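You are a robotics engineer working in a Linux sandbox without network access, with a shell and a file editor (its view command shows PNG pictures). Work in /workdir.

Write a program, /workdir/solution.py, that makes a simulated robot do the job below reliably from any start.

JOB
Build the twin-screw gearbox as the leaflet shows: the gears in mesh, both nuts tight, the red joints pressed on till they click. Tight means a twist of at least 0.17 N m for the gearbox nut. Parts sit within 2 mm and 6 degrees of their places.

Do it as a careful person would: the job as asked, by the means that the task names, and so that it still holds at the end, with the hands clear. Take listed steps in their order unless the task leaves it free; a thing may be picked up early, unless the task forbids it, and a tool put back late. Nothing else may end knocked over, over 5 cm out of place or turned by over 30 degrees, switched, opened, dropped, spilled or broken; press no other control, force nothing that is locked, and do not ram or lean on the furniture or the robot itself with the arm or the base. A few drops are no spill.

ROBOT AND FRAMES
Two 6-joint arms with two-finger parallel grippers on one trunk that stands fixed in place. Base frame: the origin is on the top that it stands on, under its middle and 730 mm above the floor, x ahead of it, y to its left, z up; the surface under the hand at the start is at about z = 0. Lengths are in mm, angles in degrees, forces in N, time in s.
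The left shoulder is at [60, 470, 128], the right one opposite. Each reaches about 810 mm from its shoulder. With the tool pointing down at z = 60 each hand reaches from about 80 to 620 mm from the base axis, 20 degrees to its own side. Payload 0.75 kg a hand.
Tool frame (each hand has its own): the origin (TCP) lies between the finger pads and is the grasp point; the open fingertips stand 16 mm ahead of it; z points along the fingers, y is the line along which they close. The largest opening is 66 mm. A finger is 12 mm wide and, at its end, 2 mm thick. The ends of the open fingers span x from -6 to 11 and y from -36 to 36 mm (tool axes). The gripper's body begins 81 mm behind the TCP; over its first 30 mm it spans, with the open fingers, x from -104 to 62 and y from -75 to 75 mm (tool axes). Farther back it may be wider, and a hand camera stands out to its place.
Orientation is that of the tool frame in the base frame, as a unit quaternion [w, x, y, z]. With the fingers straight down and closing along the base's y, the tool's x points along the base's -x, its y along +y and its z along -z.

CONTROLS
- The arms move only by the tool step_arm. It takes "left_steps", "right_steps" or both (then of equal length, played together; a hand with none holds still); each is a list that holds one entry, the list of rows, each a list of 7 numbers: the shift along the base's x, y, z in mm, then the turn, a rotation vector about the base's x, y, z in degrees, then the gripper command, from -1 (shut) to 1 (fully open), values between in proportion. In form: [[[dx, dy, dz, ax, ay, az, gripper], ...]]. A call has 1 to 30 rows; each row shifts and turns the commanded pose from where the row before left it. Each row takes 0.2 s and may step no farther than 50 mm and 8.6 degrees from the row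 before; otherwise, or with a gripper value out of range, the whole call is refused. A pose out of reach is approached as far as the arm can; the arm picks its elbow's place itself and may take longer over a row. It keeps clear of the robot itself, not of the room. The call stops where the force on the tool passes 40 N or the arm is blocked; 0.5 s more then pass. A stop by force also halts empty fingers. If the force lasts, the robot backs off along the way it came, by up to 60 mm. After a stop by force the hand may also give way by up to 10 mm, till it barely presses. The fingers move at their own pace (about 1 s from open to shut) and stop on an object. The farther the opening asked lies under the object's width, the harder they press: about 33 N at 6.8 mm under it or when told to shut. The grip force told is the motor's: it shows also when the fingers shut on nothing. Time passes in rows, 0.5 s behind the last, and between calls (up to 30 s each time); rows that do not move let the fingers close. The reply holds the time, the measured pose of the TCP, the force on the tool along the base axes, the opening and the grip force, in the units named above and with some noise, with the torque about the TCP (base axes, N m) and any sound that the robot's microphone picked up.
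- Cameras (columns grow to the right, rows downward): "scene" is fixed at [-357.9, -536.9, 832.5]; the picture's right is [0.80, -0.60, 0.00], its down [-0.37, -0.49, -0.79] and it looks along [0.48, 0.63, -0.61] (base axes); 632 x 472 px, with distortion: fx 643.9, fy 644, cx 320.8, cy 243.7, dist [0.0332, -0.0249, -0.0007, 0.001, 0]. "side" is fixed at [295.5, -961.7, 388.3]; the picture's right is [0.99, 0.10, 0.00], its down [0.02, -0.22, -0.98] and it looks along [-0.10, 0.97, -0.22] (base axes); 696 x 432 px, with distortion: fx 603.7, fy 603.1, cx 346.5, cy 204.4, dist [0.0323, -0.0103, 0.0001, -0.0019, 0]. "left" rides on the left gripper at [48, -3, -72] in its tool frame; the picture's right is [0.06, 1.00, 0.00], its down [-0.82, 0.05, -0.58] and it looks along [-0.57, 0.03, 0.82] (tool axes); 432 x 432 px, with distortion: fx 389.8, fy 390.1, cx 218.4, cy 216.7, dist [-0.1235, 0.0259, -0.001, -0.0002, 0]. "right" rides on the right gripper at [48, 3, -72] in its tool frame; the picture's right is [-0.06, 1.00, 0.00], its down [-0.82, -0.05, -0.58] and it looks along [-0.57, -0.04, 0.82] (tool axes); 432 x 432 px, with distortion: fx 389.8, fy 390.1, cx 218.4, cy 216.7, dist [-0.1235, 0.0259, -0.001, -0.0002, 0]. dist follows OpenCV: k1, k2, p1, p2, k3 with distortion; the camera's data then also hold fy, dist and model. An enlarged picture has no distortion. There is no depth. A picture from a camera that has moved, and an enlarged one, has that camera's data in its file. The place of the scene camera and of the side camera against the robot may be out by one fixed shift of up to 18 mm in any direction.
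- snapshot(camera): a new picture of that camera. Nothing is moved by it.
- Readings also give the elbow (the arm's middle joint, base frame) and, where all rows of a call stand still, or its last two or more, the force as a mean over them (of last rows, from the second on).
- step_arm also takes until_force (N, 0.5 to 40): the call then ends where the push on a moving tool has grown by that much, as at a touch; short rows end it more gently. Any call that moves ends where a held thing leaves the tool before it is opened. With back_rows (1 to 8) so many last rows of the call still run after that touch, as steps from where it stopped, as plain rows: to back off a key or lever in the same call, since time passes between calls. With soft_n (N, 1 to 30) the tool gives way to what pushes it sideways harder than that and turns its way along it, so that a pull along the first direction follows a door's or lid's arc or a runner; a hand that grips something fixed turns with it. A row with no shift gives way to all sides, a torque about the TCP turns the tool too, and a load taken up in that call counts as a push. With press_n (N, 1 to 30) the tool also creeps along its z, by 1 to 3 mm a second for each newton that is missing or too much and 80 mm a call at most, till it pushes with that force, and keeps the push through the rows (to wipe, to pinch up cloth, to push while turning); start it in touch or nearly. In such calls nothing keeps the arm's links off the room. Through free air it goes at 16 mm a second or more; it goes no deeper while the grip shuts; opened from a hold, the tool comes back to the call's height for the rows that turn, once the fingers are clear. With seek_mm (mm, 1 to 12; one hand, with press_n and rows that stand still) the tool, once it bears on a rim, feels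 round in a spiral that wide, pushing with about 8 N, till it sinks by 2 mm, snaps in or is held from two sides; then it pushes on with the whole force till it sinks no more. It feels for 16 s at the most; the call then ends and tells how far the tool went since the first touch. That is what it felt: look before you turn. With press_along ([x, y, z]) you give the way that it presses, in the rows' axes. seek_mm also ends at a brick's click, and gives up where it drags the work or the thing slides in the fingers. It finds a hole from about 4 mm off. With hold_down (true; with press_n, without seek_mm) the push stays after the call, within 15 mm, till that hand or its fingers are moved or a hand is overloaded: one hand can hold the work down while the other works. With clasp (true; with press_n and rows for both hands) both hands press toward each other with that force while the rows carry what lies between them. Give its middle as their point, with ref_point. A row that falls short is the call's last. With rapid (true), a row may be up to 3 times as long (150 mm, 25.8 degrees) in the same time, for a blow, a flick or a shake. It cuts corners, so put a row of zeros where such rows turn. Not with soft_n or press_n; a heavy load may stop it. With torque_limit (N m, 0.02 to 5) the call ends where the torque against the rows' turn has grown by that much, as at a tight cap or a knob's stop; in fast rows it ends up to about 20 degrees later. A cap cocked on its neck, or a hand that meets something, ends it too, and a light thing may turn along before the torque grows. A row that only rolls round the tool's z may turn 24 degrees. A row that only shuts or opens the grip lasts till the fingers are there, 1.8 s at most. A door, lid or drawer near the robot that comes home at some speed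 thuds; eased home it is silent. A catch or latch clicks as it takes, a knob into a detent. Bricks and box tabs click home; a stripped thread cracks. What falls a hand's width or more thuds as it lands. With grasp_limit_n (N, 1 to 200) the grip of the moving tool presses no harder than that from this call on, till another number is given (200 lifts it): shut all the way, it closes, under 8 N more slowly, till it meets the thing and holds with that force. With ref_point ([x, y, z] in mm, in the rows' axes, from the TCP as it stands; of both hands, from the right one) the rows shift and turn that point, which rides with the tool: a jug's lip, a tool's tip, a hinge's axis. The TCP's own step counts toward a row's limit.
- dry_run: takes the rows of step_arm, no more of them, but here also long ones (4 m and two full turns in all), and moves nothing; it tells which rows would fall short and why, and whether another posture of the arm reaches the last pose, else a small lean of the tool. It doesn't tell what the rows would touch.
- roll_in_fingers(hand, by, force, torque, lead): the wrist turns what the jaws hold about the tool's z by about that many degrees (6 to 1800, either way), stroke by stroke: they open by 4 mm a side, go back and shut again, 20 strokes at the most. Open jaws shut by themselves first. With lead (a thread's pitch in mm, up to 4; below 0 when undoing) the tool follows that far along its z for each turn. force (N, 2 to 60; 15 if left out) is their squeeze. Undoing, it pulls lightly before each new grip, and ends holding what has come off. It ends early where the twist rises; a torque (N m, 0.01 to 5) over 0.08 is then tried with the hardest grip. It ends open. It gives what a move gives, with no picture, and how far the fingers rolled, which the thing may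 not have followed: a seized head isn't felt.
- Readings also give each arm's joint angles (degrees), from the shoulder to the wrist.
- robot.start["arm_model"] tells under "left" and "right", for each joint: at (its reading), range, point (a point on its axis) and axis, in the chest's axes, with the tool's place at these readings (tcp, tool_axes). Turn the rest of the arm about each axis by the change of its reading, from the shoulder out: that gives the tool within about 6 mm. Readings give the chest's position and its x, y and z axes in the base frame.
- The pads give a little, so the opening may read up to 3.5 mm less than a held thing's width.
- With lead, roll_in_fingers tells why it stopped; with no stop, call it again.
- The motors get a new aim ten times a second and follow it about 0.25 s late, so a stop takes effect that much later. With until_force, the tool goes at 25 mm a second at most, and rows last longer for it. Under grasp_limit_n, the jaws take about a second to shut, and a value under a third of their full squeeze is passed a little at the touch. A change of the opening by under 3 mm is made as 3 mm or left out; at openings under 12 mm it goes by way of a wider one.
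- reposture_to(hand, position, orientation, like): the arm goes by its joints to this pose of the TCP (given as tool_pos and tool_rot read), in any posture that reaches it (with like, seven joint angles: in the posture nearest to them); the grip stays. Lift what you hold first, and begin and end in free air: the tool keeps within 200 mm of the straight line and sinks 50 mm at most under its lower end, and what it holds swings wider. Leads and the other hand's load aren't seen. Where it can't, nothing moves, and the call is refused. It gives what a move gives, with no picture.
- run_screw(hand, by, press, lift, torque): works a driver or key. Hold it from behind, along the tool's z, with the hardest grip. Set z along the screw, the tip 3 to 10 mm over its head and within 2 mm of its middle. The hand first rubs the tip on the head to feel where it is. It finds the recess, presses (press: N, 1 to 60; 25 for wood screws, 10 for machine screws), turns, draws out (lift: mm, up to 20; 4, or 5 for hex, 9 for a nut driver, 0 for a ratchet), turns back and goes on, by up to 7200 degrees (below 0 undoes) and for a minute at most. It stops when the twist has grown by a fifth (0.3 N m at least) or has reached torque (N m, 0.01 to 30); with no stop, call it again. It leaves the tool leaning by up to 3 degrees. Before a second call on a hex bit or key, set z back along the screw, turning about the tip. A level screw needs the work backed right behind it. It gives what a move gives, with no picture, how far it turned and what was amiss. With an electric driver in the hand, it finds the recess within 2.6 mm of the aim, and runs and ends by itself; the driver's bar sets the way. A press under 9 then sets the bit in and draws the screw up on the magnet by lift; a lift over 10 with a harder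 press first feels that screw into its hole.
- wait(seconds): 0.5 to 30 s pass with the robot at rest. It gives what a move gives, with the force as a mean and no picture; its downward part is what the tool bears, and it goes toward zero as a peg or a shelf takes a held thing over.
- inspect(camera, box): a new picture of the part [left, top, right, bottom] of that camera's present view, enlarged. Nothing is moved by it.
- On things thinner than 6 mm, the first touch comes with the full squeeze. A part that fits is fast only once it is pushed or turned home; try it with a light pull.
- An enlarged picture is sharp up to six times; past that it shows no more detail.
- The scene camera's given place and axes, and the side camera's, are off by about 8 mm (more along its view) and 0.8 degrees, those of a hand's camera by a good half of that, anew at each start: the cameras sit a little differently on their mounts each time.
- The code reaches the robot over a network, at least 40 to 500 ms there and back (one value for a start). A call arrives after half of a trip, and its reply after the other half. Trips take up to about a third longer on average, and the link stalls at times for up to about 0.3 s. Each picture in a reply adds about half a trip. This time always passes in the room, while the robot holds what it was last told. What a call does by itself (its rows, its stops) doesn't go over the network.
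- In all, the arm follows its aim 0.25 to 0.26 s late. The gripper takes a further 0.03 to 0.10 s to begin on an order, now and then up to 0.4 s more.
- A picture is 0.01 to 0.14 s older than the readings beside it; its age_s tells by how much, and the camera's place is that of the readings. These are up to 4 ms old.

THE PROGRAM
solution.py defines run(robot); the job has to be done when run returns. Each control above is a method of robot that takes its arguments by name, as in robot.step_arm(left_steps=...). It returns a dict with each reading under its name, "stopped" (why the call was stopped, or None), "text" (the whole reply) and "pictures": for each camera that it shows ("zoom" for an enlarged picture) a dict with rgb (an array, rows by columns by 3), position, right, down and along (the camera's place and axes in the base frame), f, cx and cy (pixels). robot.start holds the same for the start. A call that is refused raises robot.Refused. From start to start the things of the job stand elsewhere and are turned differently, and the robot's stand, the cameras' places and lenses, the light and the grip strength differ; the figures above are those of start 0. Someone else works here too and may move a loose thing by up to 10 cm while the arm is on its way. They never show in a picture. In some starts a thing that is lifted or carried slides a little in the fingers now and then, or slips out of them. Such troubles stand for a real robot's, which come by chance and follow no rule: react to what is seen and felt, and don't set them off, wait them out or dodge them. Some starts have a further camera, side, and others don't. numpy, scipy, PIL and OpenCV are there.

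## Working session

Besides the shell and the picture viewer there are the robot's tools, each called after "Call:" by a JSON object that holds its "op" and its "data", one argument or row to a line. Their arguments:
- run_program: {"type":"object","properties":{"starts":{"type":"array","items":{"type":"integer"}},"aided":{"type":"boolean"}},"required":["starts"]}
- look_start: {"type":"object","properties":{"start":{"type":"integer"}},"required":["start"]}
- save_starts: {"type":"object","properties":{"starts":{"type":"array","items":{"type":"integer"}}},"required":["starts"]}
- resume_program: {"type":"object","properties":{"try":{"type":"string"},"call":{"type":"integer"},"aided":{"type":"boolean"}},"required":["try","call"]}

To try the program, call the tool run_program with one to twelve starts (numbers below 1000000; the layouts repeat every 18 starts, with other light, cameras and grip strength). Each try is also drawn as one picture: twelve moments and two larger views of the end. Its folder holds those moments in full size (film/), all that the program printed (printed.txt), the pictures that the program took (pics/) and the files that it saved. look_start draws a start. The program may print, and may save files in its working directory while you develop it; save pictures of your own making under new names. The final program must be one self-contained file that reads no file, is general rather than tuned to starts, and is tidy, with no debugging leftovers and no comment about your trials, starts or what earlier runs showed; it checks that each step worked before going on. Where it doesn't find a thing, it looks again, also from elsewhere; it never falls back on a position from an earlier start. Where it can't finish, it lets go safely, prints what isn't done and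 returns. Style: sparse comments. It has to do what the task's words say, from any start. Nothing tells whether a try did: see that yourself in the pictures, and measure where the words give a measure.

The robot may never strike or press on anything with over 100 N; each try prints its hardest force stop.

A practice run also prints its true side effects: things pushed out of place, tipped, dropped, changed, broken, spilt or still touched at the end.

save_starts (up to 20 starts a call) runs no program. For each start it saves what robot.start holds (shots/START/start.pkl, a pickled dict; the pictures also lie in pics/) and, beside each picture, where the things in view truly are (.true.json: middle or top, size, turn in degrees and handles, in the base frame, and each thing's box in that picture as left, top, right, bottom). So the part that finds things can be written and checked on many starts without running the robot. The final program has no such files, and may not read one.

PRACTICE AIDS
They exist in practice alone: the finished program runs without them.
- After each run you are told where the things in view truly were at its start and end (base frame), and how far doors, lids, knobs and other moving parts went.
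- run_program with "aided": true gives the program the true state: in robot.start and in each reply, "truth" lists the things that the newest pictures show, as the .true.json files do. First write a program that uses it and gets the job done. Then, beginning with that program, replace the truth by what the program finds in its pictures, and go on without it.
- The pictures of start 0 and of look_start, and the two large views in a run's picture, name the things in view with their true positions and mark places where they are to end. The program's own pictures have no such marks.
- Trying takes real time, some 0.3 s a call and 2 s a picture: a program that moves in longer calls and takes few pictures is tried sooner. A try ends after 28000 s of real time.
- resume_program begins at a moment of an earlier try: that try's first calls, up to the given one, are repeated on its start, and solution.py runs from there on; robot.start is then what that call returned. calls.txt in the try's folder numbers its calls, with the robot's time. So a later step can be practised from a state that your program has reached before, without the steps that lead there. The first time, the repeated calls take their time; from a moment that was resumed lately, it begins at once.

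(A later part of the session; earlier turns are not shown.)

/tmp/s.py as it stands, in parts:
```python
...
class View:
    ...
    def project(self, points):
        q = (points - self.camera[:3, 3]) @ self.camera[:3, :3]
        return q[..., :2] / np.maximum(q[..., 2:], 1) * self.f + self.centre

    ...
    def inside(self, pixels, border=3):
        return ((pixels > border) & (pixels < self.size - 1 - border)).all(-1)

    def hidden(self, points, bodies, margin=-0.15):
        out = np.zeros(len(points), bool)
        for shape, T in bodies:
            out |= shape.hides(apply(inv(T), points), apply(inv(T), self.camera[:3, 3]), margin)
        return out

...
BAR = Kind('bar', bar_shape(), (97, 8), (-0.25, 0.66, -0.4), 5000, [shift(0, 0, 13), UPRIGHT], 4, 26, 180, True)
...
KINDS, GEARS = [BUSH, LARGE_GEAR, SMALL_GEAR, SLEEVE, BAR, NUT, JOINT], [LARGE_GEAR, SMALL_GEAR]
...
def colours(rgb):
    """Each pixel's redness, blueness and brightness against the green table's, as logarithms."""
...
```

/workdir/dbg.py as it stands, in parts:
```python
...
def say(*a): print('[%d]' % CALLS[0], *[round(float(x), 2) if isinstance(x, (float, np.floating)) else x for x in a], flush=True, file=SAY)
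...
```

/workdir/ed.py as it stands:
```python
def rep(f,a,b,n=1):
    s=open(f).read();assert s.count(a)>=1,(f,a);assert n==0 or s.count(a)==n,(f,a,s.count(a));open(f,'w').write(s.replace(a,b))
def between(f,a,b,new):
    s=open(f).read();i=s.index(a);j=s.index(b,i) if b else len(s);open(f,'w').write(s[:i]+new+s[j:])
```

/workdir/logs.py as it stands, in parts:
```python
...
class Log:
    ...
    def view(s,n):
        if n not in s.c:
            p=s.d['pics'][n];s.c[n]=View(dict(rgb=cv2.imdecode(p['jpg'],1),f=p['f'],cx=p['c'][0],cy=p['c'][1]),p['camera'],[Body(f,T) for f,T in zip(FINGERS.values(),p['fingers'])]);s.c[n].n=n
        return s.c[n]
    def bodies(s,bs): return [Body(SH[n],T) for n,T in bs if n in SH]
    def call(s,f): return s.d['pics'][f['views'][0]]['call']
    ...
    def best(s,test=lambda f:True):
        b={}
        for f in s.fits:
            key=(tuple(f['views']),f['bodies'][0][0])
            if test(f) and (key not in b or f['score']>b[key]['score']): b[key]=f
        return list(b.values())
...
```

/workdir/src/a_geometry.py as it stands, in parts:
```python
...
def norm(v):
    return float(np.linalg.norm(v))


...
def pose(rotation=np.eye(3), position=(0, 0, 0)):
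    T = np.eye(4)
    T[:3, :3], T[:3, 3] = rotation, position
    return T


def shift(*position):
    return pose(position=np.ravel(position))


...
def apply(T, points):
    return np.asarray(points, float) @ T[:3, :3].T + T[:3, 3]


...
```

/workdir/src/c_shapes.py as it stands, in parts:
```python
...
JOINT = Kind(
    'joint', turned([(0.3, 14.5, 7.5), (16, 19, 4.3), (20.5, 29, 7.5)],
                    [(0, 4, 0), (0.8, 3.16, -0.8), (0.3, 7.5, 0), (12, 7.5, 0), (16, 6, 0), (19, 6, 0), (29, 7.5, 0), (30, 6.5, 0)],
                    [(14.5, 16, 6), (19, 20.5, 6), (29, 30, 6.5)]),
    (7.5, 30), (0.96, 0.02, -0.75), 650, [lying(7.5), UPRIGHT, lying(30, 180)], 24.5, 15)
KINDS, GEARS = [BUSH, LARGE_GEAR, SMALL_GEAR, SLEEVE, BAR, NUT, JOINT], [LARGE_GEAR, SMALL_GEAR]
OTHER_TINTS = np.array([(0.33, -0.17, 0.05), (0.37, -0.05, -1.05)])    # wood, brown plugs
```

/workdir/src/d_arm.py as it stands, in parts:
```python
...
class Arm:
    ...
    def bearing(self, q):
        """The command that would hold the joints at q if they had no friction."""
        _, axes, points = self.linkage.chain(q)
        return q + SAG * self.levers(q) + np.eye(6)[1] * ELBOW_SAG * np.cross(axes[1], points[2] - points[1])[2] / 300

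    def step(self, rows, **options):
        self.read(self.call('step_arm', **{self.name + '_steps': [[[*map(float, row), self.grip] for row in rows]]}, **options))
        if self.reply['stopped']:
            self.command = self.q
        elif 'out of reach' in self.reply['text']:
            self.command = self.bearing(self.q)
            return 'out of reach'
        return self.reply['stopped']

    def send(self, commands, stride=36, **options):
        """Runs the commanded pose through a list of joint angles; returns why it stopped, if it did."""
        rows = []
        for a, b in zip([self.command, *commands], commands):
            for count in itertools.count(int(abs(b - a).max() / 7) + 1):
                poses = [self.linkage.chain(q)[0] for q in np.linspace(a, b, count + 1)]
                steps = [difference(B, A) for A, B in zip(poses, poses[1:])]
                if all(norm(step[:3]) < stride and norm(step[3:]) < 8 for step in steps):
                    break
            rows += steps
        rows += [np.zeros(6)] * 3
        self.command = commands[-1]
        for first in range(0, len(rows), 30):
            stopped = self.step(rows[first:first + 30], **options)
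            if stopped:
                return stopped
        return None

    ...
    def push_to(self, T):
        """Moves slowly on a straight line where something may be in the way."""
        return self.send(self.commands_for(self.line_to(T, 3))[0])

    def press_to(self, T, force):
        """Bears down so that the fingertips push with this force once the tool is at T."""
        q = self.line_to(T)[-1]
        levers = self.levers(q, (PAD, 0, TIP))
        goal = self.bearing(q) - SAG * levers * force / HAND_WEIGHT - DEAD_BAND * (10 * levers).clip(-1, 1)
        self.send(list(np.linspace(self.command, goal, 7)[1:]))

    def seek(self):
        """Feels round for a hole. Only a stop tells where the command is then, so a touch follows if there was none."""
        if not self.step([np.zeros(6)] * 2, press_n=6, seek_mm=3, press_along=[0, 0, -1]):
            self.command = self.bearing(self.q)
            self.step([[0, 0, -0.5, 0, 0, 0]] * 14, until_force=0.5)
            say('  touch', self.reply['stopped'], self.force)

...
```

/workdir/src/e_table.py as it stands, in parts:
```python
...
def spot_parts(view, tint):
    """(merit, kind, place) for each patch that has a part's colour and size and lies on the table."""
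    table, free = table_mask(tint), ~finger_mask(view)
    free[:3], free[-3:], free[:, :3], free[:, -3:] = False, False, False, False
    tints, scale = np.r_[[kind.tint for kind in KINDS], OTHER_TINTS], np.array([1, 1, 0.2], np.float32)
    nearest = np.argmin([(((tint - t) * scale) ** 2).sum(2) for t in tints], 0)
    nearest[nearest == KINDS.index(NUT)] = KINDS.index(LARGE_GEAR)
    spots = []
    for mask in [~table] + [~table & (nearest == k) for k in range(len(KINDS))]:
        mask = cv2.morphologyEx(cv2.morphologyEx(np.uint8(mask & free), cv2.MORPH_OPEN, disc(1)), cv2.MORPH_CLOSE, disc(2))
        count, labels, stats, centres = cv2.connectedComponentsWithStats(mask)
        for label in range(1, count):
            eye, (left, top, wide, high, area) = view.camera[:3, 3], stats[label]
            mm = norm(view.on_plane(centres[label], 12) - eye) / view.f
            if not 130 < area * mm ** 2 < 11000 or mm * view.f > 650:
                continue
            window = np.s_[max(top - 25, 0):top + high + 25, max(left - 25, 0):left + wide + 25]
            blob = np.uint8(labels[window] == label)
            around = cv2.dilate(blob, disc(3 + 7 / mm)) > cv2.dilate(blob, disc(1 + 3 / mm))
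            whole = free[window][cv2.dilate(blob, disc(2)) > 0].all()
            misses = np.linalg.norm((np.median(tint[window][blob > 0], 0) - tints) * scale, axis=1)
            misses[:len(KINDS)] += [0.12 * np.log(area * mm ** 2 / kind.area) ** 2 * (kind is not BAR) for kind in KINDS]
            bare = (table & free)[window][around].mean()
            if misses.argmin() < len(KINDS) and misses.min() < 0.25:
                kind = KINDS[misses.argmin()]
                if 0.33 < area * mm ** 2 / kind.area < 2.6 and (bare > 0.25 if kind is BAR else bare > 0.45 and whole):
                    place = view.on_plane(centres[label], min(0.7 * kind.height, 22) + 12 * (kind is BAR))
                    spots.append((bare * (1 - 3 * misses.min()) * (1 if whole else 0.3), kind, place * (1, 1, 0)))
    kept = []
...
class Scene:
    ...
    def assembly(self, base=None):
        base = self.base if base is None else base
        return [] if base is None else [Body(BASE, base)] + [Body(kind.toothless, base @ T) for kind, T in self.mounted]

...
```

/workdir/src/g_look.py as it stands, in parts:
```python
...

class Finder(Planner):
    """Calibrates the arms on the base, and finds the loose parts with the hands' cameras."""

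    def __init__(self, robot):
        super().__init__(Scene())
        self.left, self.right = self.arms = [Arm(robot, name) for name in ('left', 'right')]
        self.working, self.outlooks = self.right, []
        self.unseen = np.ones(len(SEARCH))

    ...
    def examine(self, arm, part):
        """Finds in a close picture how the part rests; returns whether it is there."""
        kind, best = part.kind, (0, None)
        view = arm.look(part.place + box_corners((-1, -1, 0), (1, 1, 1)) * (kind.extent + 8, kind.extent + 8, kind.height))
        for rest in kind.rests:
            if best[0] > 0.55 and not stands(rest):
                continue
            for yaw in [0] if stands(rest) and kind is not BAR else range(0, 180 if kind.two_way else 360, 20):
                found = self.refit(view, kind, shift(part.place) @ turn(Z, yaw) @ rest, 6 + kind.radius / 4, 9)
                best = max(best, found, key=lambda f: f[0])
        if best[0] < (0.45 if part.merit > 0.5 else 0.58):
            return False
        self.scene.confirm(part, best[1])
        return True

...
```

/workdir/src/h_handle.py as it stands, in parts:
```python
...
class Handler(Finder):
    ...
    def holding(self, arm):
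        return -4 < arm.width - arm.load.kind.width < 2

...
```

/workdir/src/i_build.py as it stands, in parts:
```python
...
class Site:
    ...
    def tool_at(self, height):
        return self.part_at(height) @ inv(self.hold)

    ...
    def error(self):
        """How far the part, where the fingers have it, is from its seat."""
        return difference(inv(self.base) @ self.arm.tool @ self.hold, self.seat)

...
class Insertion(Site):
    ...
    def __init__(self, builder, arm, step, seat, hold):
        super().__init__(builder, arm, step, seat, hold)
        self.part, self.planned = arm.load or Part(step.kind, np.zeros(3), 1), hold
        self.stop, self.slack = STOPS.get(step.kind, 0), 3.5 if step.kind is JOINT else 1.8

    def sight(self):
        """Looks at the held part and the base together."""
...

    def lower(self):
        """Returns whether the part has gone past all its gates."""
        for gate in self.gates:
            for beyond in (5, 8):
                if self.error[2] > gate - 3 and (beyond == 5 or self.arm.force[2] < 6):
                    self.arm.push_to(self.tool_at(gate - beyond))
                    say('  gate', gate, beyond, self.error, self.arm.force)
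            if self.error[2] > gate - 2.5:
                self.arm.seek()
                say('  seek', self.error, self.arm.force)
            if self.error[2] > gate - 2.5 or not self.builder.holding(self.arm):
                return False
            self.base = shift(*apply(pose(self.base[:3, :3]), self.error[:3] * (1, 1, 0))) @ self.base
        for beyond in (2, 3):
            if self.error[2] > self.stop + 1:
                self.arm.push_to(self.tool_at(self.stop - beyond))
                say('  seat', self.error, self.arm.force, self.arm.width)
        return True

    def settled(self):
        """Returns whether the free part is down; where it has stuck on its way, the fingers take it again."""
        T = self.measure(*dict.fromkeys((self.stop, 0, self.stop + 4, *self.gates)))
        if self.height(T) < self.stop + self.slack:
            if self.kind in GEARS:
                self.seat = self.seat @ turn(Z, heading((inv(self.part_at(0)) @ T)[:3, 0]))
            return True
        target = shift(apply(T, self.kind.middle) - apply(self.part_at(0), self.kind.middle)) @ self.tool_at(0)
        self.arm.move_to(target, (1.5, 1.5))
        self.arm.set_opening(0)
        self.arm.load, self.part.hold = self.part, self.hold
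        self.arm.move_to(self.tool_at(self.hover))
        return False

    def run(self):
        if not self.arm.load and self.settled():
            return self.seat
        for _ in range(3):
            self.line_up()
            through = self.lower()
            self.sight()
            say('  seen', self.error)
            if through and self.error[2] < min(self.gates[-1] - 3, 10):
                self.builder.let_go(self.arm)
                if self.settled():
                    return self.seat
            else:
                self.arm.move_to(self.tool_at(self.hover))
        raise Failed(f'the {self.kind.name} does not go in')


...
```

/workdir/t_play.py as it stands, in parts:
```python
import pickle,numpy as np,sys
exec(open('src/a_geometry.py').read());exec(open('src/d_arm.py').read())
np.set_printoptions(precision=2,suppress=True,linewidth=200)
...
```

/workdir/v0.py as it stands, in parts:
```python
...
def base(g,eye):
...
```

View /tmp/m.png

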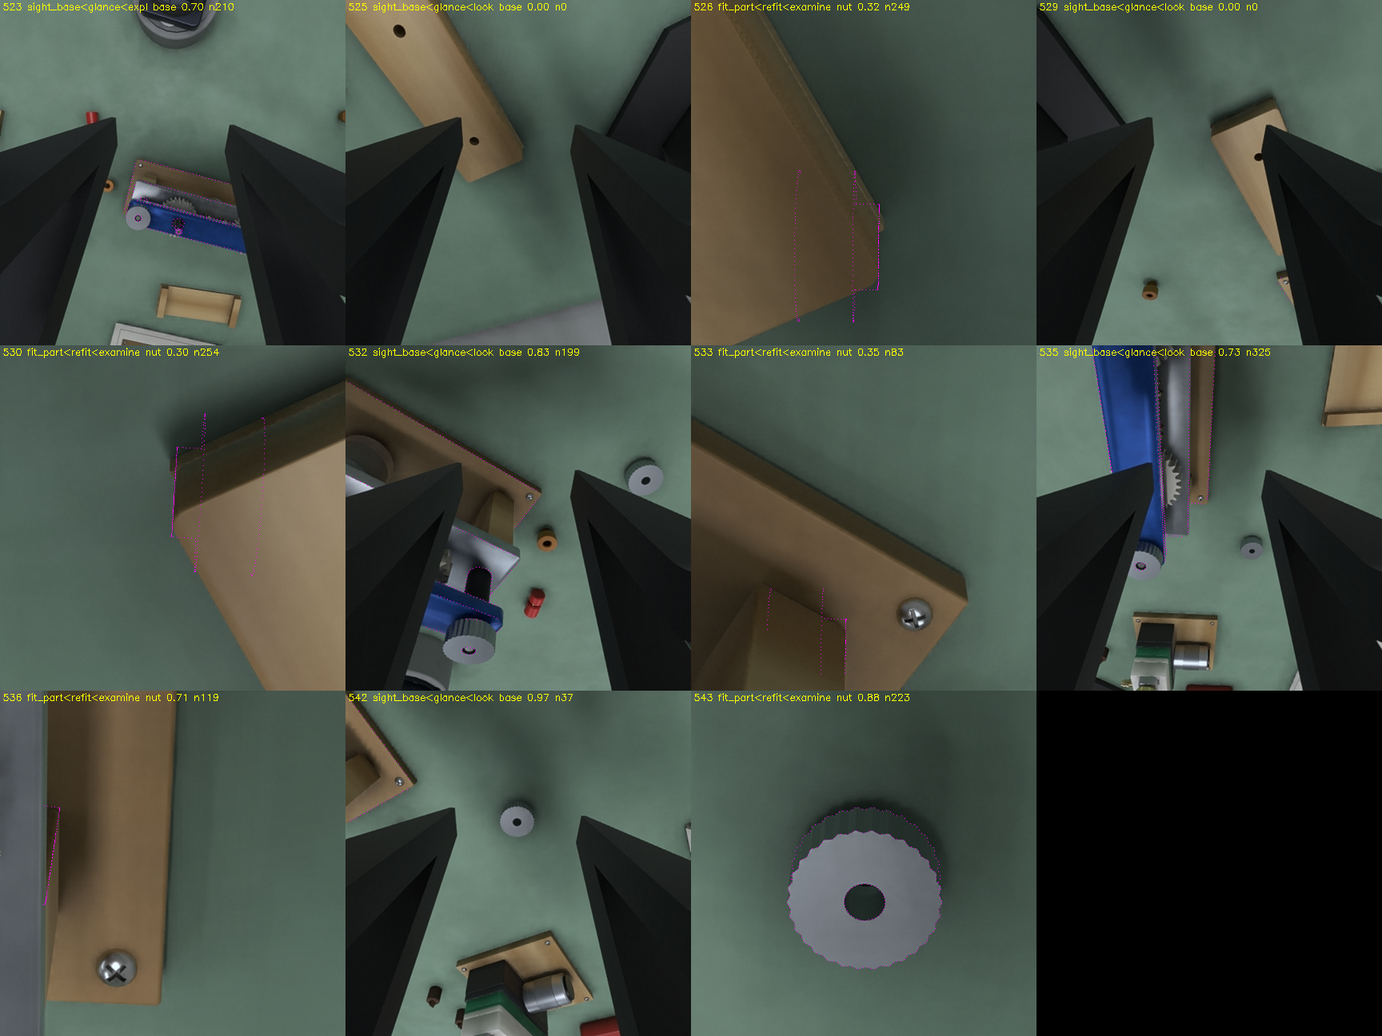

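```bash
cd /workdir && cat > t_col.py <<'EOF'
from logs import *
KN={k.name:k for k in KINDS}
out=[]
for run in sorted(glob.glob('runs/02[2-4]*')):
    run=run[5:];L=Log(run)
    for f in L.best(lambda f:'examine' in f['who']):
        if f['score']<.33 or f['count']<=40: continue
        name,T=f['bodies'][0];k=KN[name];v=L.view(f['views'][0]);tint=colours(v.rgb)
        if tint is None: out.append((name,f['score'],9,0,run,L.call(f),None));continue
        P=apply(T,(k.corners+k.middle)/2 if k is not BAR else (k.corners*3+k.middle)/4)
        u=v.project(P);ok=v.inside(u)&~v.hidden(P,L.bodies(f['others'])+v.fingers)
        if not ok.any(): out.append((name,f['score'],8,0,run,L.call(f),None));continue
        t=np.median(tint[u[ok,1].astype(int),u[ok,0].astype(int)],0)
        out.append((name,f['score'],norm((t-k.tint)*(1,1,.2)),ok.mean(),run,L.call(f),t))
for k in KINDS:
    o=[x for x in out if x[0]==k.name];d=np.array([x[2] for x in o if x[1]>.58])
    print(k.name,len(o),np.percentile(d,[10,50,90]), np.median([x[6] for x in o if x[1]>.58 and x[6] is not None],0),k.tint)
    for x in sorted(o,key=lambda x:-x[2]):
        if x[2]>.22 or x[1]<.58 or x[3]<.7: print('    %.2f d %.2f vis %.2f'%x[1:4],*x[4:])
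EOF
python3 t_col.py
```

```text
bush 82 [0.11 0.12 0.13] [ 0.54 -0.42 -0.33] [ 0.46 -0.34 -0.3 ]
large gear 33 [0.01 0.03 0.06] [0.19 0.06 0.13] [0.19 0.07 0.25]
    0.68 d 0.02 vis 0.09 023_start13 118 [0.19 0.06 0.26]
    0.73 d 0.01 vis 0.27 023_start7 129 [0.19 0.06 0.3 ]
small gear 35 [0.05 0.06 0.08] [ 0.26 -0.24  0.09] [ 0.23 -0.21 -0.1 ]
    0.34 d 0.39 vis 1.00 023_start11 216 [ 0.55 -0.42 -0.43]
    0.34 d 0.38 vis 1.00 023_start11 213 [ 0.55 -0.41 -0.48]
    0.35 d 0.37 vis 1.00 022_start16 147 [ 0.53 -0.43 -0.24]
    0.34 d 0.34 vis 1.00 022_start16 144 [ 0.51 -0.41 -0.06]
    0.53 d 0.07 vis 1.00 023_start6 180 [ 0.25 -0.27  0.08]
    0.58 d 0.05 vis 1.00 023_start4 175 [ 0.25 -0.22  0.09]
    0.57 d 0.04 vis 1.00 023_start5 188 [ 0.26 -0.23  0.04]
    0.54 d 0.03 vis 1.00 023_start5 153 [ 0.24 -0.21  0.05]
sleeve 40 [0.03 0.05 0.08] [ 0.09  0.08 -1.14] [ 0.09  0.1  -1.24]
bar 25 [0.12 0.15 0.19] [-0.36  0.75 -0.53] [-0.25  0.66 -0.4 ]
    0.87 d 0.12 vis 0.56 023_start12 279 [-0.34  0.73 -0.51]
    0.87 d 0.12 vis 0.67 023_start11 309 [-0.34  0.74 -0.43]
    0.87 d 0.11 vis 0.56 023_start6 281 [-0.32  0.74 -0.44]
    0.66 d 0.10 vis 0.53 023_start4 254 [-0.31  0.74 -0.34]
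    0.45 d 0.06 vis 1.00 022_start16 251 [-0.29  0.69 -0.25]
nut 38 [0.01 0.02 0.04] [0.15 0.15 0.21] [0.15 0.15 0.2 ]
    0.71 d 8.00 vis 0.00 024_start2 536 None
    0.35 d 0.54 vis 0.03 024_start2 533 [ 0.39 -0.3  -0.67]
joint 43 [0.09 0.16 0.28] [ 1.08  0.04 -0.72] [ 0.96  0.02 -0.75]
    0.79 d 0.30 vis 1.00 023_start7 727 [ 1.25  0.04 -0.91]
    0.70 d 0.30 vis 1.00 023_start12 774 [ 1.25  0.04 -0.85]
    0.74 d 0.29 vis 1.00 023_start12 759 [ 1.25  0.06 -1.  ]
    0.72 d 0.29 vis 1.00 022_start0 815 [ 1.25  0.03 -0.82]
    0.54 d 0.28 vis 1.00 023_start7 829 [ 1.24  0.05 -0.8 ]
    0.74 d 0.26 vis 1.00 023_start7 847 [ 1.22  0.06 -0.8 ]
    0.63 d 0.26 vis 1.00 023_start4 722 [ 0.74 -0.12 -0.75]
    0.61 d 0.26 vis 1.00 023_start8 833 [ 0.75 -0.13 -0.72]
    0.56 d 0.21 vis 1.00 024_start2 745 [ 1.17  0.01 -0.99]
    0.54 d 0.16 vis 1.00 023_start11 715 [ 1.11  0.07 -0.61]
    0.54 d 0.11 vis 1.00 024_start2 792 [ 1.06  0.01 -0.49]
    0.57 d 0.08 vis 1.00 023_start4 668 [ 1.03 -0.03 -0.76]
    0.56 d 0.08 vis 1.00 023_start5 750 [ 1.02  0.06 -0.57]
    0.58 d 0.07 vis 1.00 023_start12 704 [ 1.01 -0.01 -0.95]
    0.52 d 0.06 vis 0.65 023_start13 683 [ 1.    0.06 -0.87]
```

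```bash
cd /workdir && cat > /tmp/e3.py <<'EOF'
import sys; sys.path.insert(0,'/workdir')
from ed import *
f='src/d_arm.py'
between(f,"        if self.reply['stopped']:\n","    def send(",'''        stopped = self.reply['stopped'] or 'out of reach' in self.reply['text'] and 'out of reach'
        if stopped:
            self.command = self.bearing(self.q)
        return stopped

''')
f='src/g_look.py'
rep(f,'''class Finder(''','''def has_colour(view, kind, T, others):
    """Whether the picture has the part's colour where the part would show."""
    points, tint = apply(T, (kind.corners + kind.middle) / 2), colours(view.rgb)
    pixels = view.project(points)
    u, v = pixels[view.inside(pixels) & ~view.hidden(points, others + view.fingers)].astype(int).T
    if tint is None or not len(u):
        return len(u) > 0
    return norm((np.median(tint[v, u], 0) - kind.tint) * TINT_SCALE) < 0.22 + 0.2 * norm(kind.tint[:2])


class Finder(''')
rep(f,"        if best[0] < (0.45 if part.merit > 0.5 else 0.58):","        if best[0] < (0.45 if part.merit > 0.5 else 0.52) or not has_colour(view, kind, best[1], self.scene.assembly()):")
f='src/e_table.py'
rep(f,"    tints, scale = np.r_[[kind.tint for kind in KINDS], OTHER_TINTS], np.array([1, 1, 0.2], np.float32)","    tints = np.r_[[kind.tint for kind in KINDS], OTHER_TINTS]")
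rep(f,"* scale) ** 2)","* TINT_SCALE) ** 2)")
rep(f,"- tints) * scale,","- tints) * TINT_SCALE,")
f='src/c_shapes.py'
rep(f,"# wood, brown plugs\n","# wood, brown plugs\nTINT_SCALE = np.array([1, 1, 0.2], np.float32)\n")
f='src/i_build.py'
between(f,"    def lower(self):","    def settled",'''    def lower(self):
        """Returns whether the part has gone past all its gates."""
        arm = self.arm
        for gate in self.gates:
            if self.error[2] > gate - 3:
                arm.push_to(self.tool_at(gate - 5))
                say('  gate', gate, self.error, arm.force)
            if self.error[2] > gate - 3 and arm.force[2] < 6:
                arm.press_to(self.tool_at(gate - 4), 5)
                say('  more', gate, self.error, arm.force)
            if self.error[2] > gate - 2.5:
                arm.seek()
                say('  seek', self.error, arm.force)
            if self.error[2] > gate - 2.5 or not self.builder.holding(arm):
                return False
            self.base = shift(*apply(pose(self.base[:3, :3]), self.error[:3] * (1, 1, 0))) @ self.base
        if self.error[2] > self.stop + 1:
            arm.push_to(self.tool_at(self.stop - 2))
            say('  seat', self.error, arm.force, arm.width)
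        for force, beyond in ((4, 1.2), (9, 2)):
            if self.error[2] > self.stop + beyond:
                arm.press_to(self.tool_at(self.stop), force)
                say('  seat', force, self.error, arm.force, arm.width)
        if self.error[2] > self.lodged:
            arm.seek()
            say('  seek2', self.error, arm.force)
        return True

''')
rep(f,"if through and self.error[2] < min(self.gates[-1] - 3, 10):","if through and self.error[2] < self.lodged:")
rep(f,'''3.5 if step.kind is JOINT else 1.8
''','''3.5 if step.kind is JOINT else 1.8
        self.lodged = self.stop + 2.3 if self.stop else min(self.gates[-1] - 3, 10)    # let go below this, it stays
''')
EOF
python3 /tmp/e3.py && ./mk.sh exp3.py dbg.py
```

```text
(no output)
```

Call:
{"op": "run_program", "data": {
  "starts": [14,15,17,6,7,9]
}}

```text
start 14: the program ran to its end; ended at 1589 s after 754 calls; force stops 0; side effects: none; picture: runs/025_start14/film.png
truly, at the start (base frame, mm): bronze bush middle [92.0, -75.0, 8.0], turned -12.0 degrees; bronze bush middle [508.0, 201.0, 8.0], turned -121.0 degrees; bronze bush middle [405.0, 67.0, 8.0], turned 75.0 degrees; bronze bush middle [311.0, -174.0, 8.0], turned -127.0 degrees; large gear middle [488.0, 345.0, 32.0], turned -27.0 degrees; small gear middle [425.0, 212.0, 6.0], turned -147.0 degrees; spacer sleeve middle [76.0, 182.0, 14.0], turned -117.0 degrees; large gear middle [142.0, 252.0, 32.0], turned 171.0 degrees; small gear middle [252.0, 361.0, 6.0], turned -34.0 degrees; spacer sleeve middle [286.0, 424.0, 14.0], turned 157.0 degrees; bearing bar middle [477.0, -24.0, 17.0], turned -83.0 degrees; gearbox nut middle [260.0, 13.0, 7.0], turned 11.0 degrees; drive joint middle [259.0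, 121.0, 8.0], turned 3.0 degrees; gearbox nut middle [285.0, 68.0, 7.0], turned -35.0 degrees; drive joint middle [195.0, 55.0, 8.0], turned 138.0 degrees; pump nut middle [320.0, -345.0, 96.0], turned -90.0 degrees
truly, at the end (base frame, mm): bronze bush middle [340.0, 18.0, 110.0], turned 33.0 degrees; bronze bush middle [340.0, 102.0, 75.0], turned 75.0 degrees; bronze bush middle [340.0, 18.0, 75.0], turned -59.0 degrees; bronze bush middle [340.0, 102.0, 110.0], turned 122.0 degrees; large gear middle [340.0, 102.0, 100.0], turned -161.0 degrees; small gear middle [340.0, 70.0, 88.0], turned -142.0 degrees; spacer sleeve middle [341.0, 144.0, 88.0], turned -41.0 degrees; large gear middle [340.0, 18.0, 100.0], turned -154.0 degrees; small gear middle [340.0, 50.0, 88.0], turned 77.0 degrees; spacer sleeve middle [340.0, -24.0, 88.0], turned -7.0 degrees; bearing bar middle [340.0, 61.0, 106.0], turned -90.0 degrees; gearbox nut middle [340.0, -24.0, 116.0], turned 33.0 degrees; drive joint middle [340.0, 18.0, 135.0], turned 77.0 degrees; gearbox nut middle [340.0, 144.0, 116.0], turned -109.0 degrees; drive joint middle [340.0, 102.0, 135.0], turned 89.0 degrees; pump nut middle [320.0, -345.0, 96.0], turned -90.0 degrees
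Trying again: the right arm was stopped: it meets something.
calls 754 clock 1588.7 cpu 119

start 15: the program ran to its end; ended at 1480 s after 724 calls; force stops 0; side effects: none; picture: runs/025_start15/film.png
truly, at the start (base frame, mm): bronze bush middle [453.0, 270.0, 8.0], turned -17.0 degrees; bronze bush middle [422.0, 16.0, 8.0], turned 136.0 degrees; bronze bush middle [163.0, 27.0, 8.0], turned 30.0 degrees; bronze bush middle [398.0, 198.0, 8.0], turned -28.0 degrees; large gear middle [393.0, 92.0, 32.0], turned 15.0 degrees; small gear middle [94.0, 139.0, 6.0], turned 16.0 degrees; spacer sleeve middle [120.0, 304.0, 14.0], turned -54.0 degrees; large gear middle [174.0, 384.0, 32.0], turned 130.0 degrees; small gear middle [456.0, 325.0, 6.0], turned -23.0 degrees; spacer sleeve middle [516.0, 291.0, 14.0], turned 130.0 degrees; bearing bar middle [489.0, 138.0, 17.0], turned -100.0 degrees; gearbox nut middle [220.0, 37.0, 7.0], turned 52.0 degrees; drive joint middle [224.0, -49.0, 8.0], turned 97.0 degrees; gearbox nut middle [473.0, -43.0, 7.0], turned -50.0 degrees; drive joint middle [110.0, 40.0, 8.0], turned -86.0 degrees; pump nut middle [320.0, -345.0, 96.0], turned -90.0 degrees
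truly, at the end (base frame, mm): bronze bush middle [340.0, 102.0, 75.0], turned -107.0 degrees; bronze bush middle [340.0, 102.0, 110.0], turned 0.0 degrees; bronze bush middle [340.0, 18.0, 110.0], turned 121.0 degrees; bronze bush middle [340.0, 18.0, 75.0], turned -58.0 degrees; large gear middle [340.0, 102.0, 100.0], turned 83.0 degrees; small gear middle [340.0, 50.0, 88.0], turned 128.0 degrees; spacer sleeve middle [340.0, -25.0, 88.0], turned 126.0 degrees; large gear middle [340.0, 18.0, 100.0], turned -155.0 degrees; small gear middle [340.0, 71.0, 88.0], turned 167.0 degrees; spacer sleeve middle [340.0, 144.0, 88.0], turned 145.0 degrees; bearing bar middle [340.0, 60.0, 106.0], turned -90.0 degrees; gearbox nut middle [340.0, 144.0, 116.0], turned -28.0 degrees; drive joint middle [339.0, 18.0, 135.0], turned -42.0 degrees; gearbox nut middle [340.0, -24.0, 116.0], turned -74.0 degrees; drive joint middle [340.0, 102.0, 135.0], turned -63.0 degrees; pump nut middle [320.0, -345.0, 96.0], turned -90.0 degrees
Trying again: the right arm was stopped: stopped in row 4 (right hand): the held thing left the tool; the commanded pose is now the measured one.
calls 724 clock 1480.0 cpu 118

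start 17: the program ran to its end; ended at 1728 s after 852 calls; force stops 0; side effects: none; picture: runs/025_start17/film.png
truly, at the start (base frame, mm): bronze bush middle [262.0, 169.0, 8.0], turned -53.0 degrees; bronze bush middle [139.0, 86.0, 8.0], turned -59.0 degrees; bronze bush middle [528.0, -56.0, 8.0], turned 69.0 degrees; bronze bush middle [253.0, 68.0, 8.0], turned -41.0 degrees; large gear middle [262.0, 239.0, 32.0], turned -59.0 degrees; small gear middle [147.0, 34.0, 6.0], turned 8.0 degrees; spacer sleeve middle [195.0, 323.0, 14.0], turned -94.0 degrees; large gear middle [509.0, 397.0, 32.0], turned -126.0 degrees; small gear middle [204.0, 60.0, 6.0], turned -89.0 degrees; spacer sleeve middle [487.0, -52.0, 14.0], turned -27.0 degrees; bearing bar middle [460.0, 90.0, 17.0], turned -90.0 degrees; gearbox nut middle [459.0, -209.0, 7.0], turned -156.0 degrees; drive joint middle [324.0, -116.0, 8.0], turned -168.0 degrees; gearbox nut middle [401.0, 145.0, 7.0], turned 78.0 degrees; drive joint middle [337.0, -66.0, 7.0], turned -74.0 degrees; pump nut middle [320.0, -255.0, 96.0], turned -90.0 degrees
truly, at the end (base frame, mm): bronze bush middle [340.0, 18.0, 75.0], turned 145.0 degrees; bronze bush middle [340.0, 18.0, 110.0], turned 124.0 degrees; bronze bush middle [341.0, 102.0, 110.0], turned 157.0 degrees; bronze bush middle [340.0, 102.0, 75.0], turned 9.0 degrees; large gear middle [340.0, 18.0, 100.0], turned 139.0 degrees; small gear middle [340.0, 70.0, 88.0], turned 90.0 degrees; spacer sleeve middle [340.0, 144.0, 88.0], turned 116.0 degrees; large gear middle [340.0, 102.0, 100.0], turned 109.0 degrees; small gear middle [340.0, 50.0, 88.0], turned 3.0 degrees; spacer sleeve middle [340.0, -24.0,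 88.0], turned 16.0 degrees; bearing bar middle [340.0, 60.0, 106.0], turned -90.0 degrees; gearbox nut middle [340.0, -24.0, 116.0], turned -140.0 degrees; drive joint middle [341.0, 102.0, 135.0], turned -82.0 degrees; gearbox nut middle [340.0, 144.0, 116.0], turned 74.0 degrees; drive joint middle [340.0, 18.0, 135.0], turned -168.0 degrees; pump nut middle [320.0, -345.0, 96.0], turned -90.0 degrees
Trying again: the joint is not home.
Trying again: the joint is not home.
Trying again: the joint is not home.
Trying again: the joint is not home.
calls 852 clock 1728.2 cpu 110

start 6: the program ran to its end; ended at 2046 s after 866 calls; force stops 0; side effects: none; picture: runs/025_start6/film.png
truly, at the start (base frame, mm): bronze bush middle [266.0, 21.0, 8.0], turned -7.0 degrees; bronze bush middle [430.0, 175.0, 8.0], turned 118.0 degrees; bronze bush middle [346.0, -122.0, 8.0], turned -77.0 degrees; bronze bush middle [312.0, -87.0, 8.0], turned -3.0 degrees; large gear middle [369.0, 379.0, 27.0], turned 111.0 degrees; small gear middle [262.0, 151.0, 6.0], turned 71.0 degrees; spacer sleeve middle [211.0, 148.0, 14.0], turned -178.0 degrees; large gear middle [89.0, 247.0, 32.0], turned 3.0 degrees; small gear middle [432.0, 216.0, 6.0], turned 103.0 degrees; spacer sleeve middle [457.0, 269.0, 14.0], turned -111.0 degrees; bearing bar middle [459.0, 48.0, 17.0], turned -83.0 degrees; gearbox nut middle [271.0, -159.0, 7.0], turned 12.0 degrees; drive joint middle [479.0, -130.0, 8.0], turned 27.0 degrees; gearbox nut middle [231.0, 203.0, 7.0], turned 37.0 degrees; drive joint middle [198.0, 44.0, 8.0], turned 56.0 degrees; pump nut middle [320.0, -255.0, 96.0], turned -90.0 degrees
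truly, at the end (base frame, mm): bronze bush middle [340.0, 102.0, 75.0], turned -92.0 degrees; bronze bush middle [340.0, 18.0, 75.0], turned -62.0 degrees; bronze bush middle [346.0, -122.0, 8.0], turned -77.0 degrees; bronze bush middle [312.0, -87.0, 8.0], turned -3.0 degrees; large gear middle [340.0, 18.0, 100.0], turned 130.0 degrees; small gear middle [340.0, 50.0, 88.0], turned -59.0 degrees; spacer sleeve middle [340.0, -23.0, 88.0], turned -148.0 degrees; large gear middle [340.0, 103.0, 100.0], turned -81.0 degrees; small gear middle [340.0, 71.0, 88.0], turned -179.0 degrees; spacer sleeve middle [340.0, 144.0, 88.0], turned -97.0 degrees; bearing bar middle [340.0, 61.0, 106.0], turned -90.0 degrees; gearbox nut middle [531.0, -554.0, 12.0], turned -91.0 degrees; drive joint middle [388.0, -218.0, 8.0], turned -149.0 degrees; gearbox nut middle [340.0, -24.0, 116.0], turned -88.0 degrees; drive joint middle [198.0, 44.0, 8.0], turned 56.0 degrees; pump nut middle [320.0, -345.0, 96.0], turned -90.0 degrees
Trying again: the small gear does not show in the fingers.
Trying again: the fingers missed the nut.
Trying again: the right arm does not reach.
Trying again: no nut was found.
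Trying again: no nut was found.
Trying again: no nut was found.
Trying again: no nut was found.
Trying again: no nut was found.
Trying again: no nut was found.
Trying again: no nut was found.
Given up: no nut was found. Not done: nut, bush, bush, joint, joint.
calls 866 clock 2046.3 cpu 153

start 7: the program ran to its end; ended at 1762 s after 838 calls; force stops 0; side effects: none; picture: runs/025_start7/film.png
truly, at the start (base frame, mm): bronze bush middle [450.0, -72.0, 8.0], turned -165.0 degrees; bronze bush middle [400.0, 243.0, 8.0], turned 70.0 degrees; bronze bush middle [248.0, 56.0, 8.0], turned -107.0 degrees; bronze bush middle [201.0, 31.0, 8.0], turned 89.0 degrees; large gear middle [489.0, 213.0, 32.0], turned 76.0 degrees; small gear middle [337.0, 412.0, 6.0], turned 179.0 degrees; spacer sleeve middle [506.0, 330.0, 14.0], turned 155.0 degrees; large gear middle [408.0, 303.0, 32.0], turned 71.0 degrees; small gear middle [258.0, 157.0, 6.0], turned 105.0 degrees; spacer sleeve middle [429.0, 368.0, 14.0], turned 155.0 degrees; bearing bar middle [465.0, 54.0, 17.0], turned -91.0 degrees; gearbox nut middle [138.0, 53.0, 7.0], turned 83.0 degrees; drive joint middle [225.0, 230.0, 8.0], turned 126.0 degrees; gearbox nut middle [405.0, 36.0, 7.0], turned 117.0 degrees; drive joint middle [486.0, -134.0, 8.0], turned 65.0 degrees; pump nut middle [320.0, -345.0, 96.0], turned -90.0 degrees
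truly, at the end (base frame, mm): bronze bush middle [340.0, 102.0, 110.0], turned 179.0 degrees; bronze bush middle [340.0, 18.0, 75.0], turned -156.0 degrees; bronze bush middle [340.0, 102.0, 75.0], turned -124.0 degrees; bronze bush middle [340.0, 18.0, 110.0], turned 44.0 degrees; large gear middle [340.0, 102.0, 100.0], turned -33.0 degrees; small gear middle [340.0, 70.0, 88.0], turned 14.0 degrees; spacer sleeve middle [340.0, -24.0, 88.0], turned -130.0 degrees; large gear middle [340.0, 18.0, 100.0], turned -103.0 degrees; small gear middle [340.0, 50.0, 88.0], turned -27.0 degrees; spacer sleeve middle [340.0, 144.0, 88.0], turned 50.0 degrees; bearing bar middle [340.0, 61.0, 106.0], turned -90.0 degrees; gearbox nut middle [340.0, 144.0, 116.0], turned 144.0 degrees; drive joint middle [340.0, 18.0, 135.0], turned -137.0 degrees; gearbox nut middle [340.0, -24.0, 116.0], turned -168.0 degrees; drive joint middle [340.0, 102.0, 135.0], turned -103.0 degrees; pump nut middle [320.0, -345.0, 96.0], turned -90.0 degrees
Trying again: the joint is not home.
Trying again: the joint is not home.
Trying again: the joint is not home.
calls 838 clock 1762.3 cpu 126

start 9: the program ran to its end; ended at 753 s after 324 calls; force stops 0; side effects: none; picture: runs/025_start9/film.png
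truly, at the start (base frame, mm): bronze bush middle [466.0, 225.0, 8.0], turned -170.0 degrees; bronze bush middle [389.0, -106.0, 8.0], turned 33.0 degrees; bronze bush middle [187.0, 293.0, 8.0], turned 3.0 degrees; bronze bush middle [166.0, 95.0, 8.0], turned -20.0 degrees; large gear middle [353.0, 438.0, 32.0], turned 104.0 degrees; small gear middle [413.0, 232.0, 6.0], turned -46.0 degrees; spacer sleeve middle [222.0, 240.0, 14.0], turned 121.0 degrees; large gear middle [238.0, 160.0, 32.0], turned -108.0 degrees; small gear middle [150.0, 333.0, 6.0], turned -144.0 degrees; spacer sleeve middle [471.0, 354.0, 14.0], turned -98.0 degrees; bearing bar middle [472.0, 76.0, 17.0], turned -82.0 degrees; gearbox nut middle [424.0, -205.0, 7.0], turned -148.0 degrees; drive joint middle [404.0, 56.0, 8.0], turned 13.0 degrees; gearbox nut middle [395.0, 122.0, 7.0], turned -178.0 degrees; drive joint middle [255.0, -163.0, 8.0], turned 125.0 degrees; pump nut middle [320.0, -345.0, 96.0], turned -90.0 degrees
truly, at the end (base frame, mm): bronze bush middle [466.0, 225.0, 8.0], turned -170.0 degrees; bronze bush middle [389.0, -106.0, 8.0], turned 33.0 degrees; bronze bush middle [340.0, 18.0, 74.0], turned -143.0 degrees; bronze bush middle [340.0, 102.0, 74.0], turned -79.0 degrees; large gear middle [341.0, 102.0, 100.0], turned -46.0 degrees; small gear middle [340.0, 71.0, 88.0], turned -37.0 degrees; spacer sleeve middle [340.0, -24.0, 88.0], turned 138.0 degrees; large gear middle [340.0, 18.0, 100.0], turned 52.0 degrees; small gear middle [340.0, 50.0, 88.0], turned 24.0 degrees; spacer sleeve middle [340.0, 144.0, 88.0], turned -83.0 degrees; bearing bar middle [399.0, 83.0, 18.0], turned -93.0 degrees; gearbox nut middle [424.0, -205.0, 7.0], turned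 -148.0 degrees; drive joint middle [403.0, 60.0, 7.0], turned 102.0 degrees; gearbox nut middle [392.0, 124.0, 7.0], turned -179.0 degrees; drive joint middle [255.0, -163.0, 8.0], turned 125.0 degrees; pump nut middle [320.0, -345.0, 96.0], turned -90.0 degrees
Trying again: the left arm was stopped: stopped in row 11 (left hand): the arm was blocked (upper arm on something outside); the commanded pose is now the measured one.
Trying again: the left arm was stopped: stopped in row 5 (left hand): the held thing left the tool; the commanded pose is now the measured one.
Trying again: the bar cannot be grasped.
Trying again: the bar cannot be grasped.
Trying again: the bar cannot be grasped.
Trying again: the bar cannot be grasped.
Trying again: the bar cannot be grasped.
Trying again: the bar cannot be grasped.
Given up: the bar cannot be grasped. Not done: bar, nut, nut, bush, bush, joint, joint.
calls 324 clock 752.5 cpu 83
```

```bash
cd /workdir && grep -n -B40 -A8 'missed the nut' runs/025_start6/say.txt | cut -c1-190; grep -B12 -A3 'does not show in the fingers' runs/025_start6/say.txt | cut -c1-190
```

```text
186-[276] bar [458.05  43.63   0.  ] [-0.03  0.01  1.  ] left direct 3.5 0.83 lean 10.0 [ 44.69  47.07  50.95   5.49  75.29 -41.62]
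187-[278]  pick 0.9 [-0.06  0.04  0.25 -0.08 -0.08  0.08]
188-[280]  at [ 0.   -1.47  0.29 -0.06 -0.23 -0.2 ]
189-[283]  hold [ 0.64  0.08 -1.21 -0.05  0.34 -0.14] 25.2
190-[283]  insert 2.72 [ 53.49  23.19  71.32   5.34  78.34 -39.23]
191-[285]   hold [-0.17 -0.04  0.25 -0.04 -0.28  0.09]
192-[285]   base 0.74 64 [-0.18  0.01  0.02  0.01 -0.04  0.04]
193-[287]   hold [ 0.02  0.01  0.02 -0.12  0.08  0.01]
194-[287]   base 0.76 63 [ 0.1  -0.   -0.02  0.   -0.02  0.01]
195-[290]   line [-0.17  0.55  1.22  0.06  0.15 -0.12]
196-[291]   gate 20.3 [ 0.99 -1.28 18.42 -0.03 -0.08 -0.02] [0.5 0.4 3.8]
197-[292]   more 20.3 [ 0.11  0.59 13.59  0.71  0.15 -0.04] [-1.4  0.8 -0.2]
198-[293]   seat [ 0.23 -1.4   2.71  0.07 -0.18 -0.05] [ 0.6 -0.8  3.4] 25.2
199-[294]   seat 4 [-0.4  -0.25 -0.2   0.31 -0.09  0.11] [-3.2  3.1  1.9] 25.2
200-[295]   hold [-0.02  0.02 -0.05 -0.15 -0.2  -0.02]
201-[295]   base 0.57 242 [ 0.01 -0.14  0.46  0.01  0.14  0.01]
202-[295]   seen [-0.42 -0.05 -0.58  0.06 -0.21  0.05]
203-[299]   base 0.6 287 [-0.16  0.18 -0.13  0.   -0.09  0.09]
204-[299]   measured 0 0.88 [-0.43  0.04 -1.   -0.32 -0.1  -0.18]
205-[303] nut [ 267.91 -161.04    0.  ] [0. 0. 1.] right direct 1.01 0.0 lean 0.0 [ 56.77  11.36 112.4    2.17  52.33  42.64]
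206-[305]  pick 0.7 [-0.05 -0.11 -0.32 -0.06  0.18  0.08]
207-[307]  at [ 0.36 -0.23  0.89 -0.   -0.3   0.34]
208-[310]  hold [0.51 0.04 0.16 0.11 0.61 0.51] 23.5
209-[310]  insert 1.11 [ 58.13  33.65  54.15   2.88  87.49 -28.48]
210-[313]   hold [ 0.06 -0.01 -0.05 -0.01  0.07 -0.05]
211-[313]   base 0.6 829 [-0.54  0.38  0.98 -0.36 -0.22 -0.09]
212-[315]   hold [ 0.02  0.02 -0.01 -0.08  0.02 -0.04]
213-[315]   base 0.6 331 [ 0.01 -0.01  0.34 -0.12  0.01 -0.02]
214-[316]   line [ 0.28 -0.09  2.14 -0.15 -0.16 -0.21]
215-[317]   gate 12.2 [-0.29 -0.15  6.96 -0.23 -0.07  0.18] [3.2 5.2 3.2]
216-[318]   hold [-0.01 -0.   -0.02  0.04 -0.    0.05]
217-[318]   base 0.64 267 [ 0.04  0.01 -0.01 -0.06  0.01 -0.01]
218-[318]   seen [ 0.15 -0.42  6.84 -0.05 -0.03  0.21]
219-[322]   base 0.62 527 [-0.    0.13 -0.07  0.01 -0.    0.05]
220-[322]   measured 6.1 0.85 [ 0.42 -0.52  5.33  0.28  0.18 -0.  ]
221-[325]   base 0.61 1073 [-0.6   0.39  0.7  -0.21 -0.23 -0.03]
222-[325]   measured 6.1 0.85 [ 0.39 -0.44  5.84 -0.03  0.28  0.  ]
223-[328]   grip [-0.41 -1.14 -0.39 -0.04  0.06  0.09] 23.1 32.9
224-[330]   rolled 5.24 154.31 [ 0.05  2.46 11.73] [ 6.4 10.2  9.9] -0.04 23.1
225-[338]   grip [-2.43  2.31 -0.26  0.14  0.21  0.08] 13.6 33.5
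226:[338] FAILED the fingers missed the nut
227-[344]   base 0.6 1090 [-0.46  0.37  1.15 -0.26 -0.22 -0.04]
228-[344]   measured 6.1 0.09 [-0.11 -0.04  3.78 -0.02 -0.19  3.63]
229-[344]   measured 0 0.13 [ 0.28 -0.18 -2.2  -0.06 -0.21  0.25]
230-[344]   measured 10.1 0.12 [-0.04  0.88 17.72 -3.9  -2.98 -2.76]
231-[344]   measured 12.2 0.13 [ 1.27  0.36 18.87 -0.33  1.15  4.2 ]
232-[348] nut [231.44 201.18   0.  ] [ 0. -0.  1.] left MOVE 8.55 0.0 lean 0.0 [ 57.34   3.91 123.24  -1.02  53.91  81.08]
233-[350]  pick 0.76 [ 0.22  0.15  0.18 -0.06  0.21  0.04]
234-[352]  at [-0.98  0.02 -0.27 -0.16  0.14  0.04]
[197]   teeth small gear 0.0 [0. 0. 0. 0. 0. 0.]
[199]   hold [-0.12 -0.02  0.22  0.18 -0.11  0.03]
[199]   base 0.59 311 [ 0.21 -0.51 -0.5  -0.14 -0.12  0.05]
[199]   teeth large gear 0.0 [0. 0. 0. 0. 0. 0.]
[199]   teeth large gear 0.48 [-0.    0.05  0.15  0.   -0.   -0.5 ]
[199]   teeth small gear 0.53 [ 0.07 -0.27  0.12  0.   -0.   -0.15]
[200]   line [ 0.2  -0.22  2.61  0.11  0.2  -0.06]
[201]   gate 17 [-0.11  0.31 12.54 -0.38 -0.1  -0.03] [  7.5 -10.5   0.4]
[202]   gate 10.5 [ 0.39 -0.46  8.84 -0.56 -0.42 -0.01] [ 1.1 -2.7  2.9]
[203]   more 10.5 [ 0.16 -0.03  7.54 -0.47 -0.34 -0.01] [ 1.7 -3.4  1.7]
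[204]   seat [-0.02 -0.26  2.14 -0.63 -0.34  0.17] [ 0.6 -0.3  3. ] 22.1
[205]   seat 4 [ 0.15 -0.23  1.24 -0.55 -0.26  0.17] [-0.5  1.5  1.4] 22.1
[207] FAILED the small gear does not show in the fingers
[209]  insert 2.82 [ 55.36  27.88  68.9   -2.03  84.56 115.05]
[213]   hold [-0.14 -0.06 -0.06  0.29 -1.48  0.09]
[213]   base 0.53 713 [ 0.09 -0.11  0.73 -0.06  0.08 -0.04]
```

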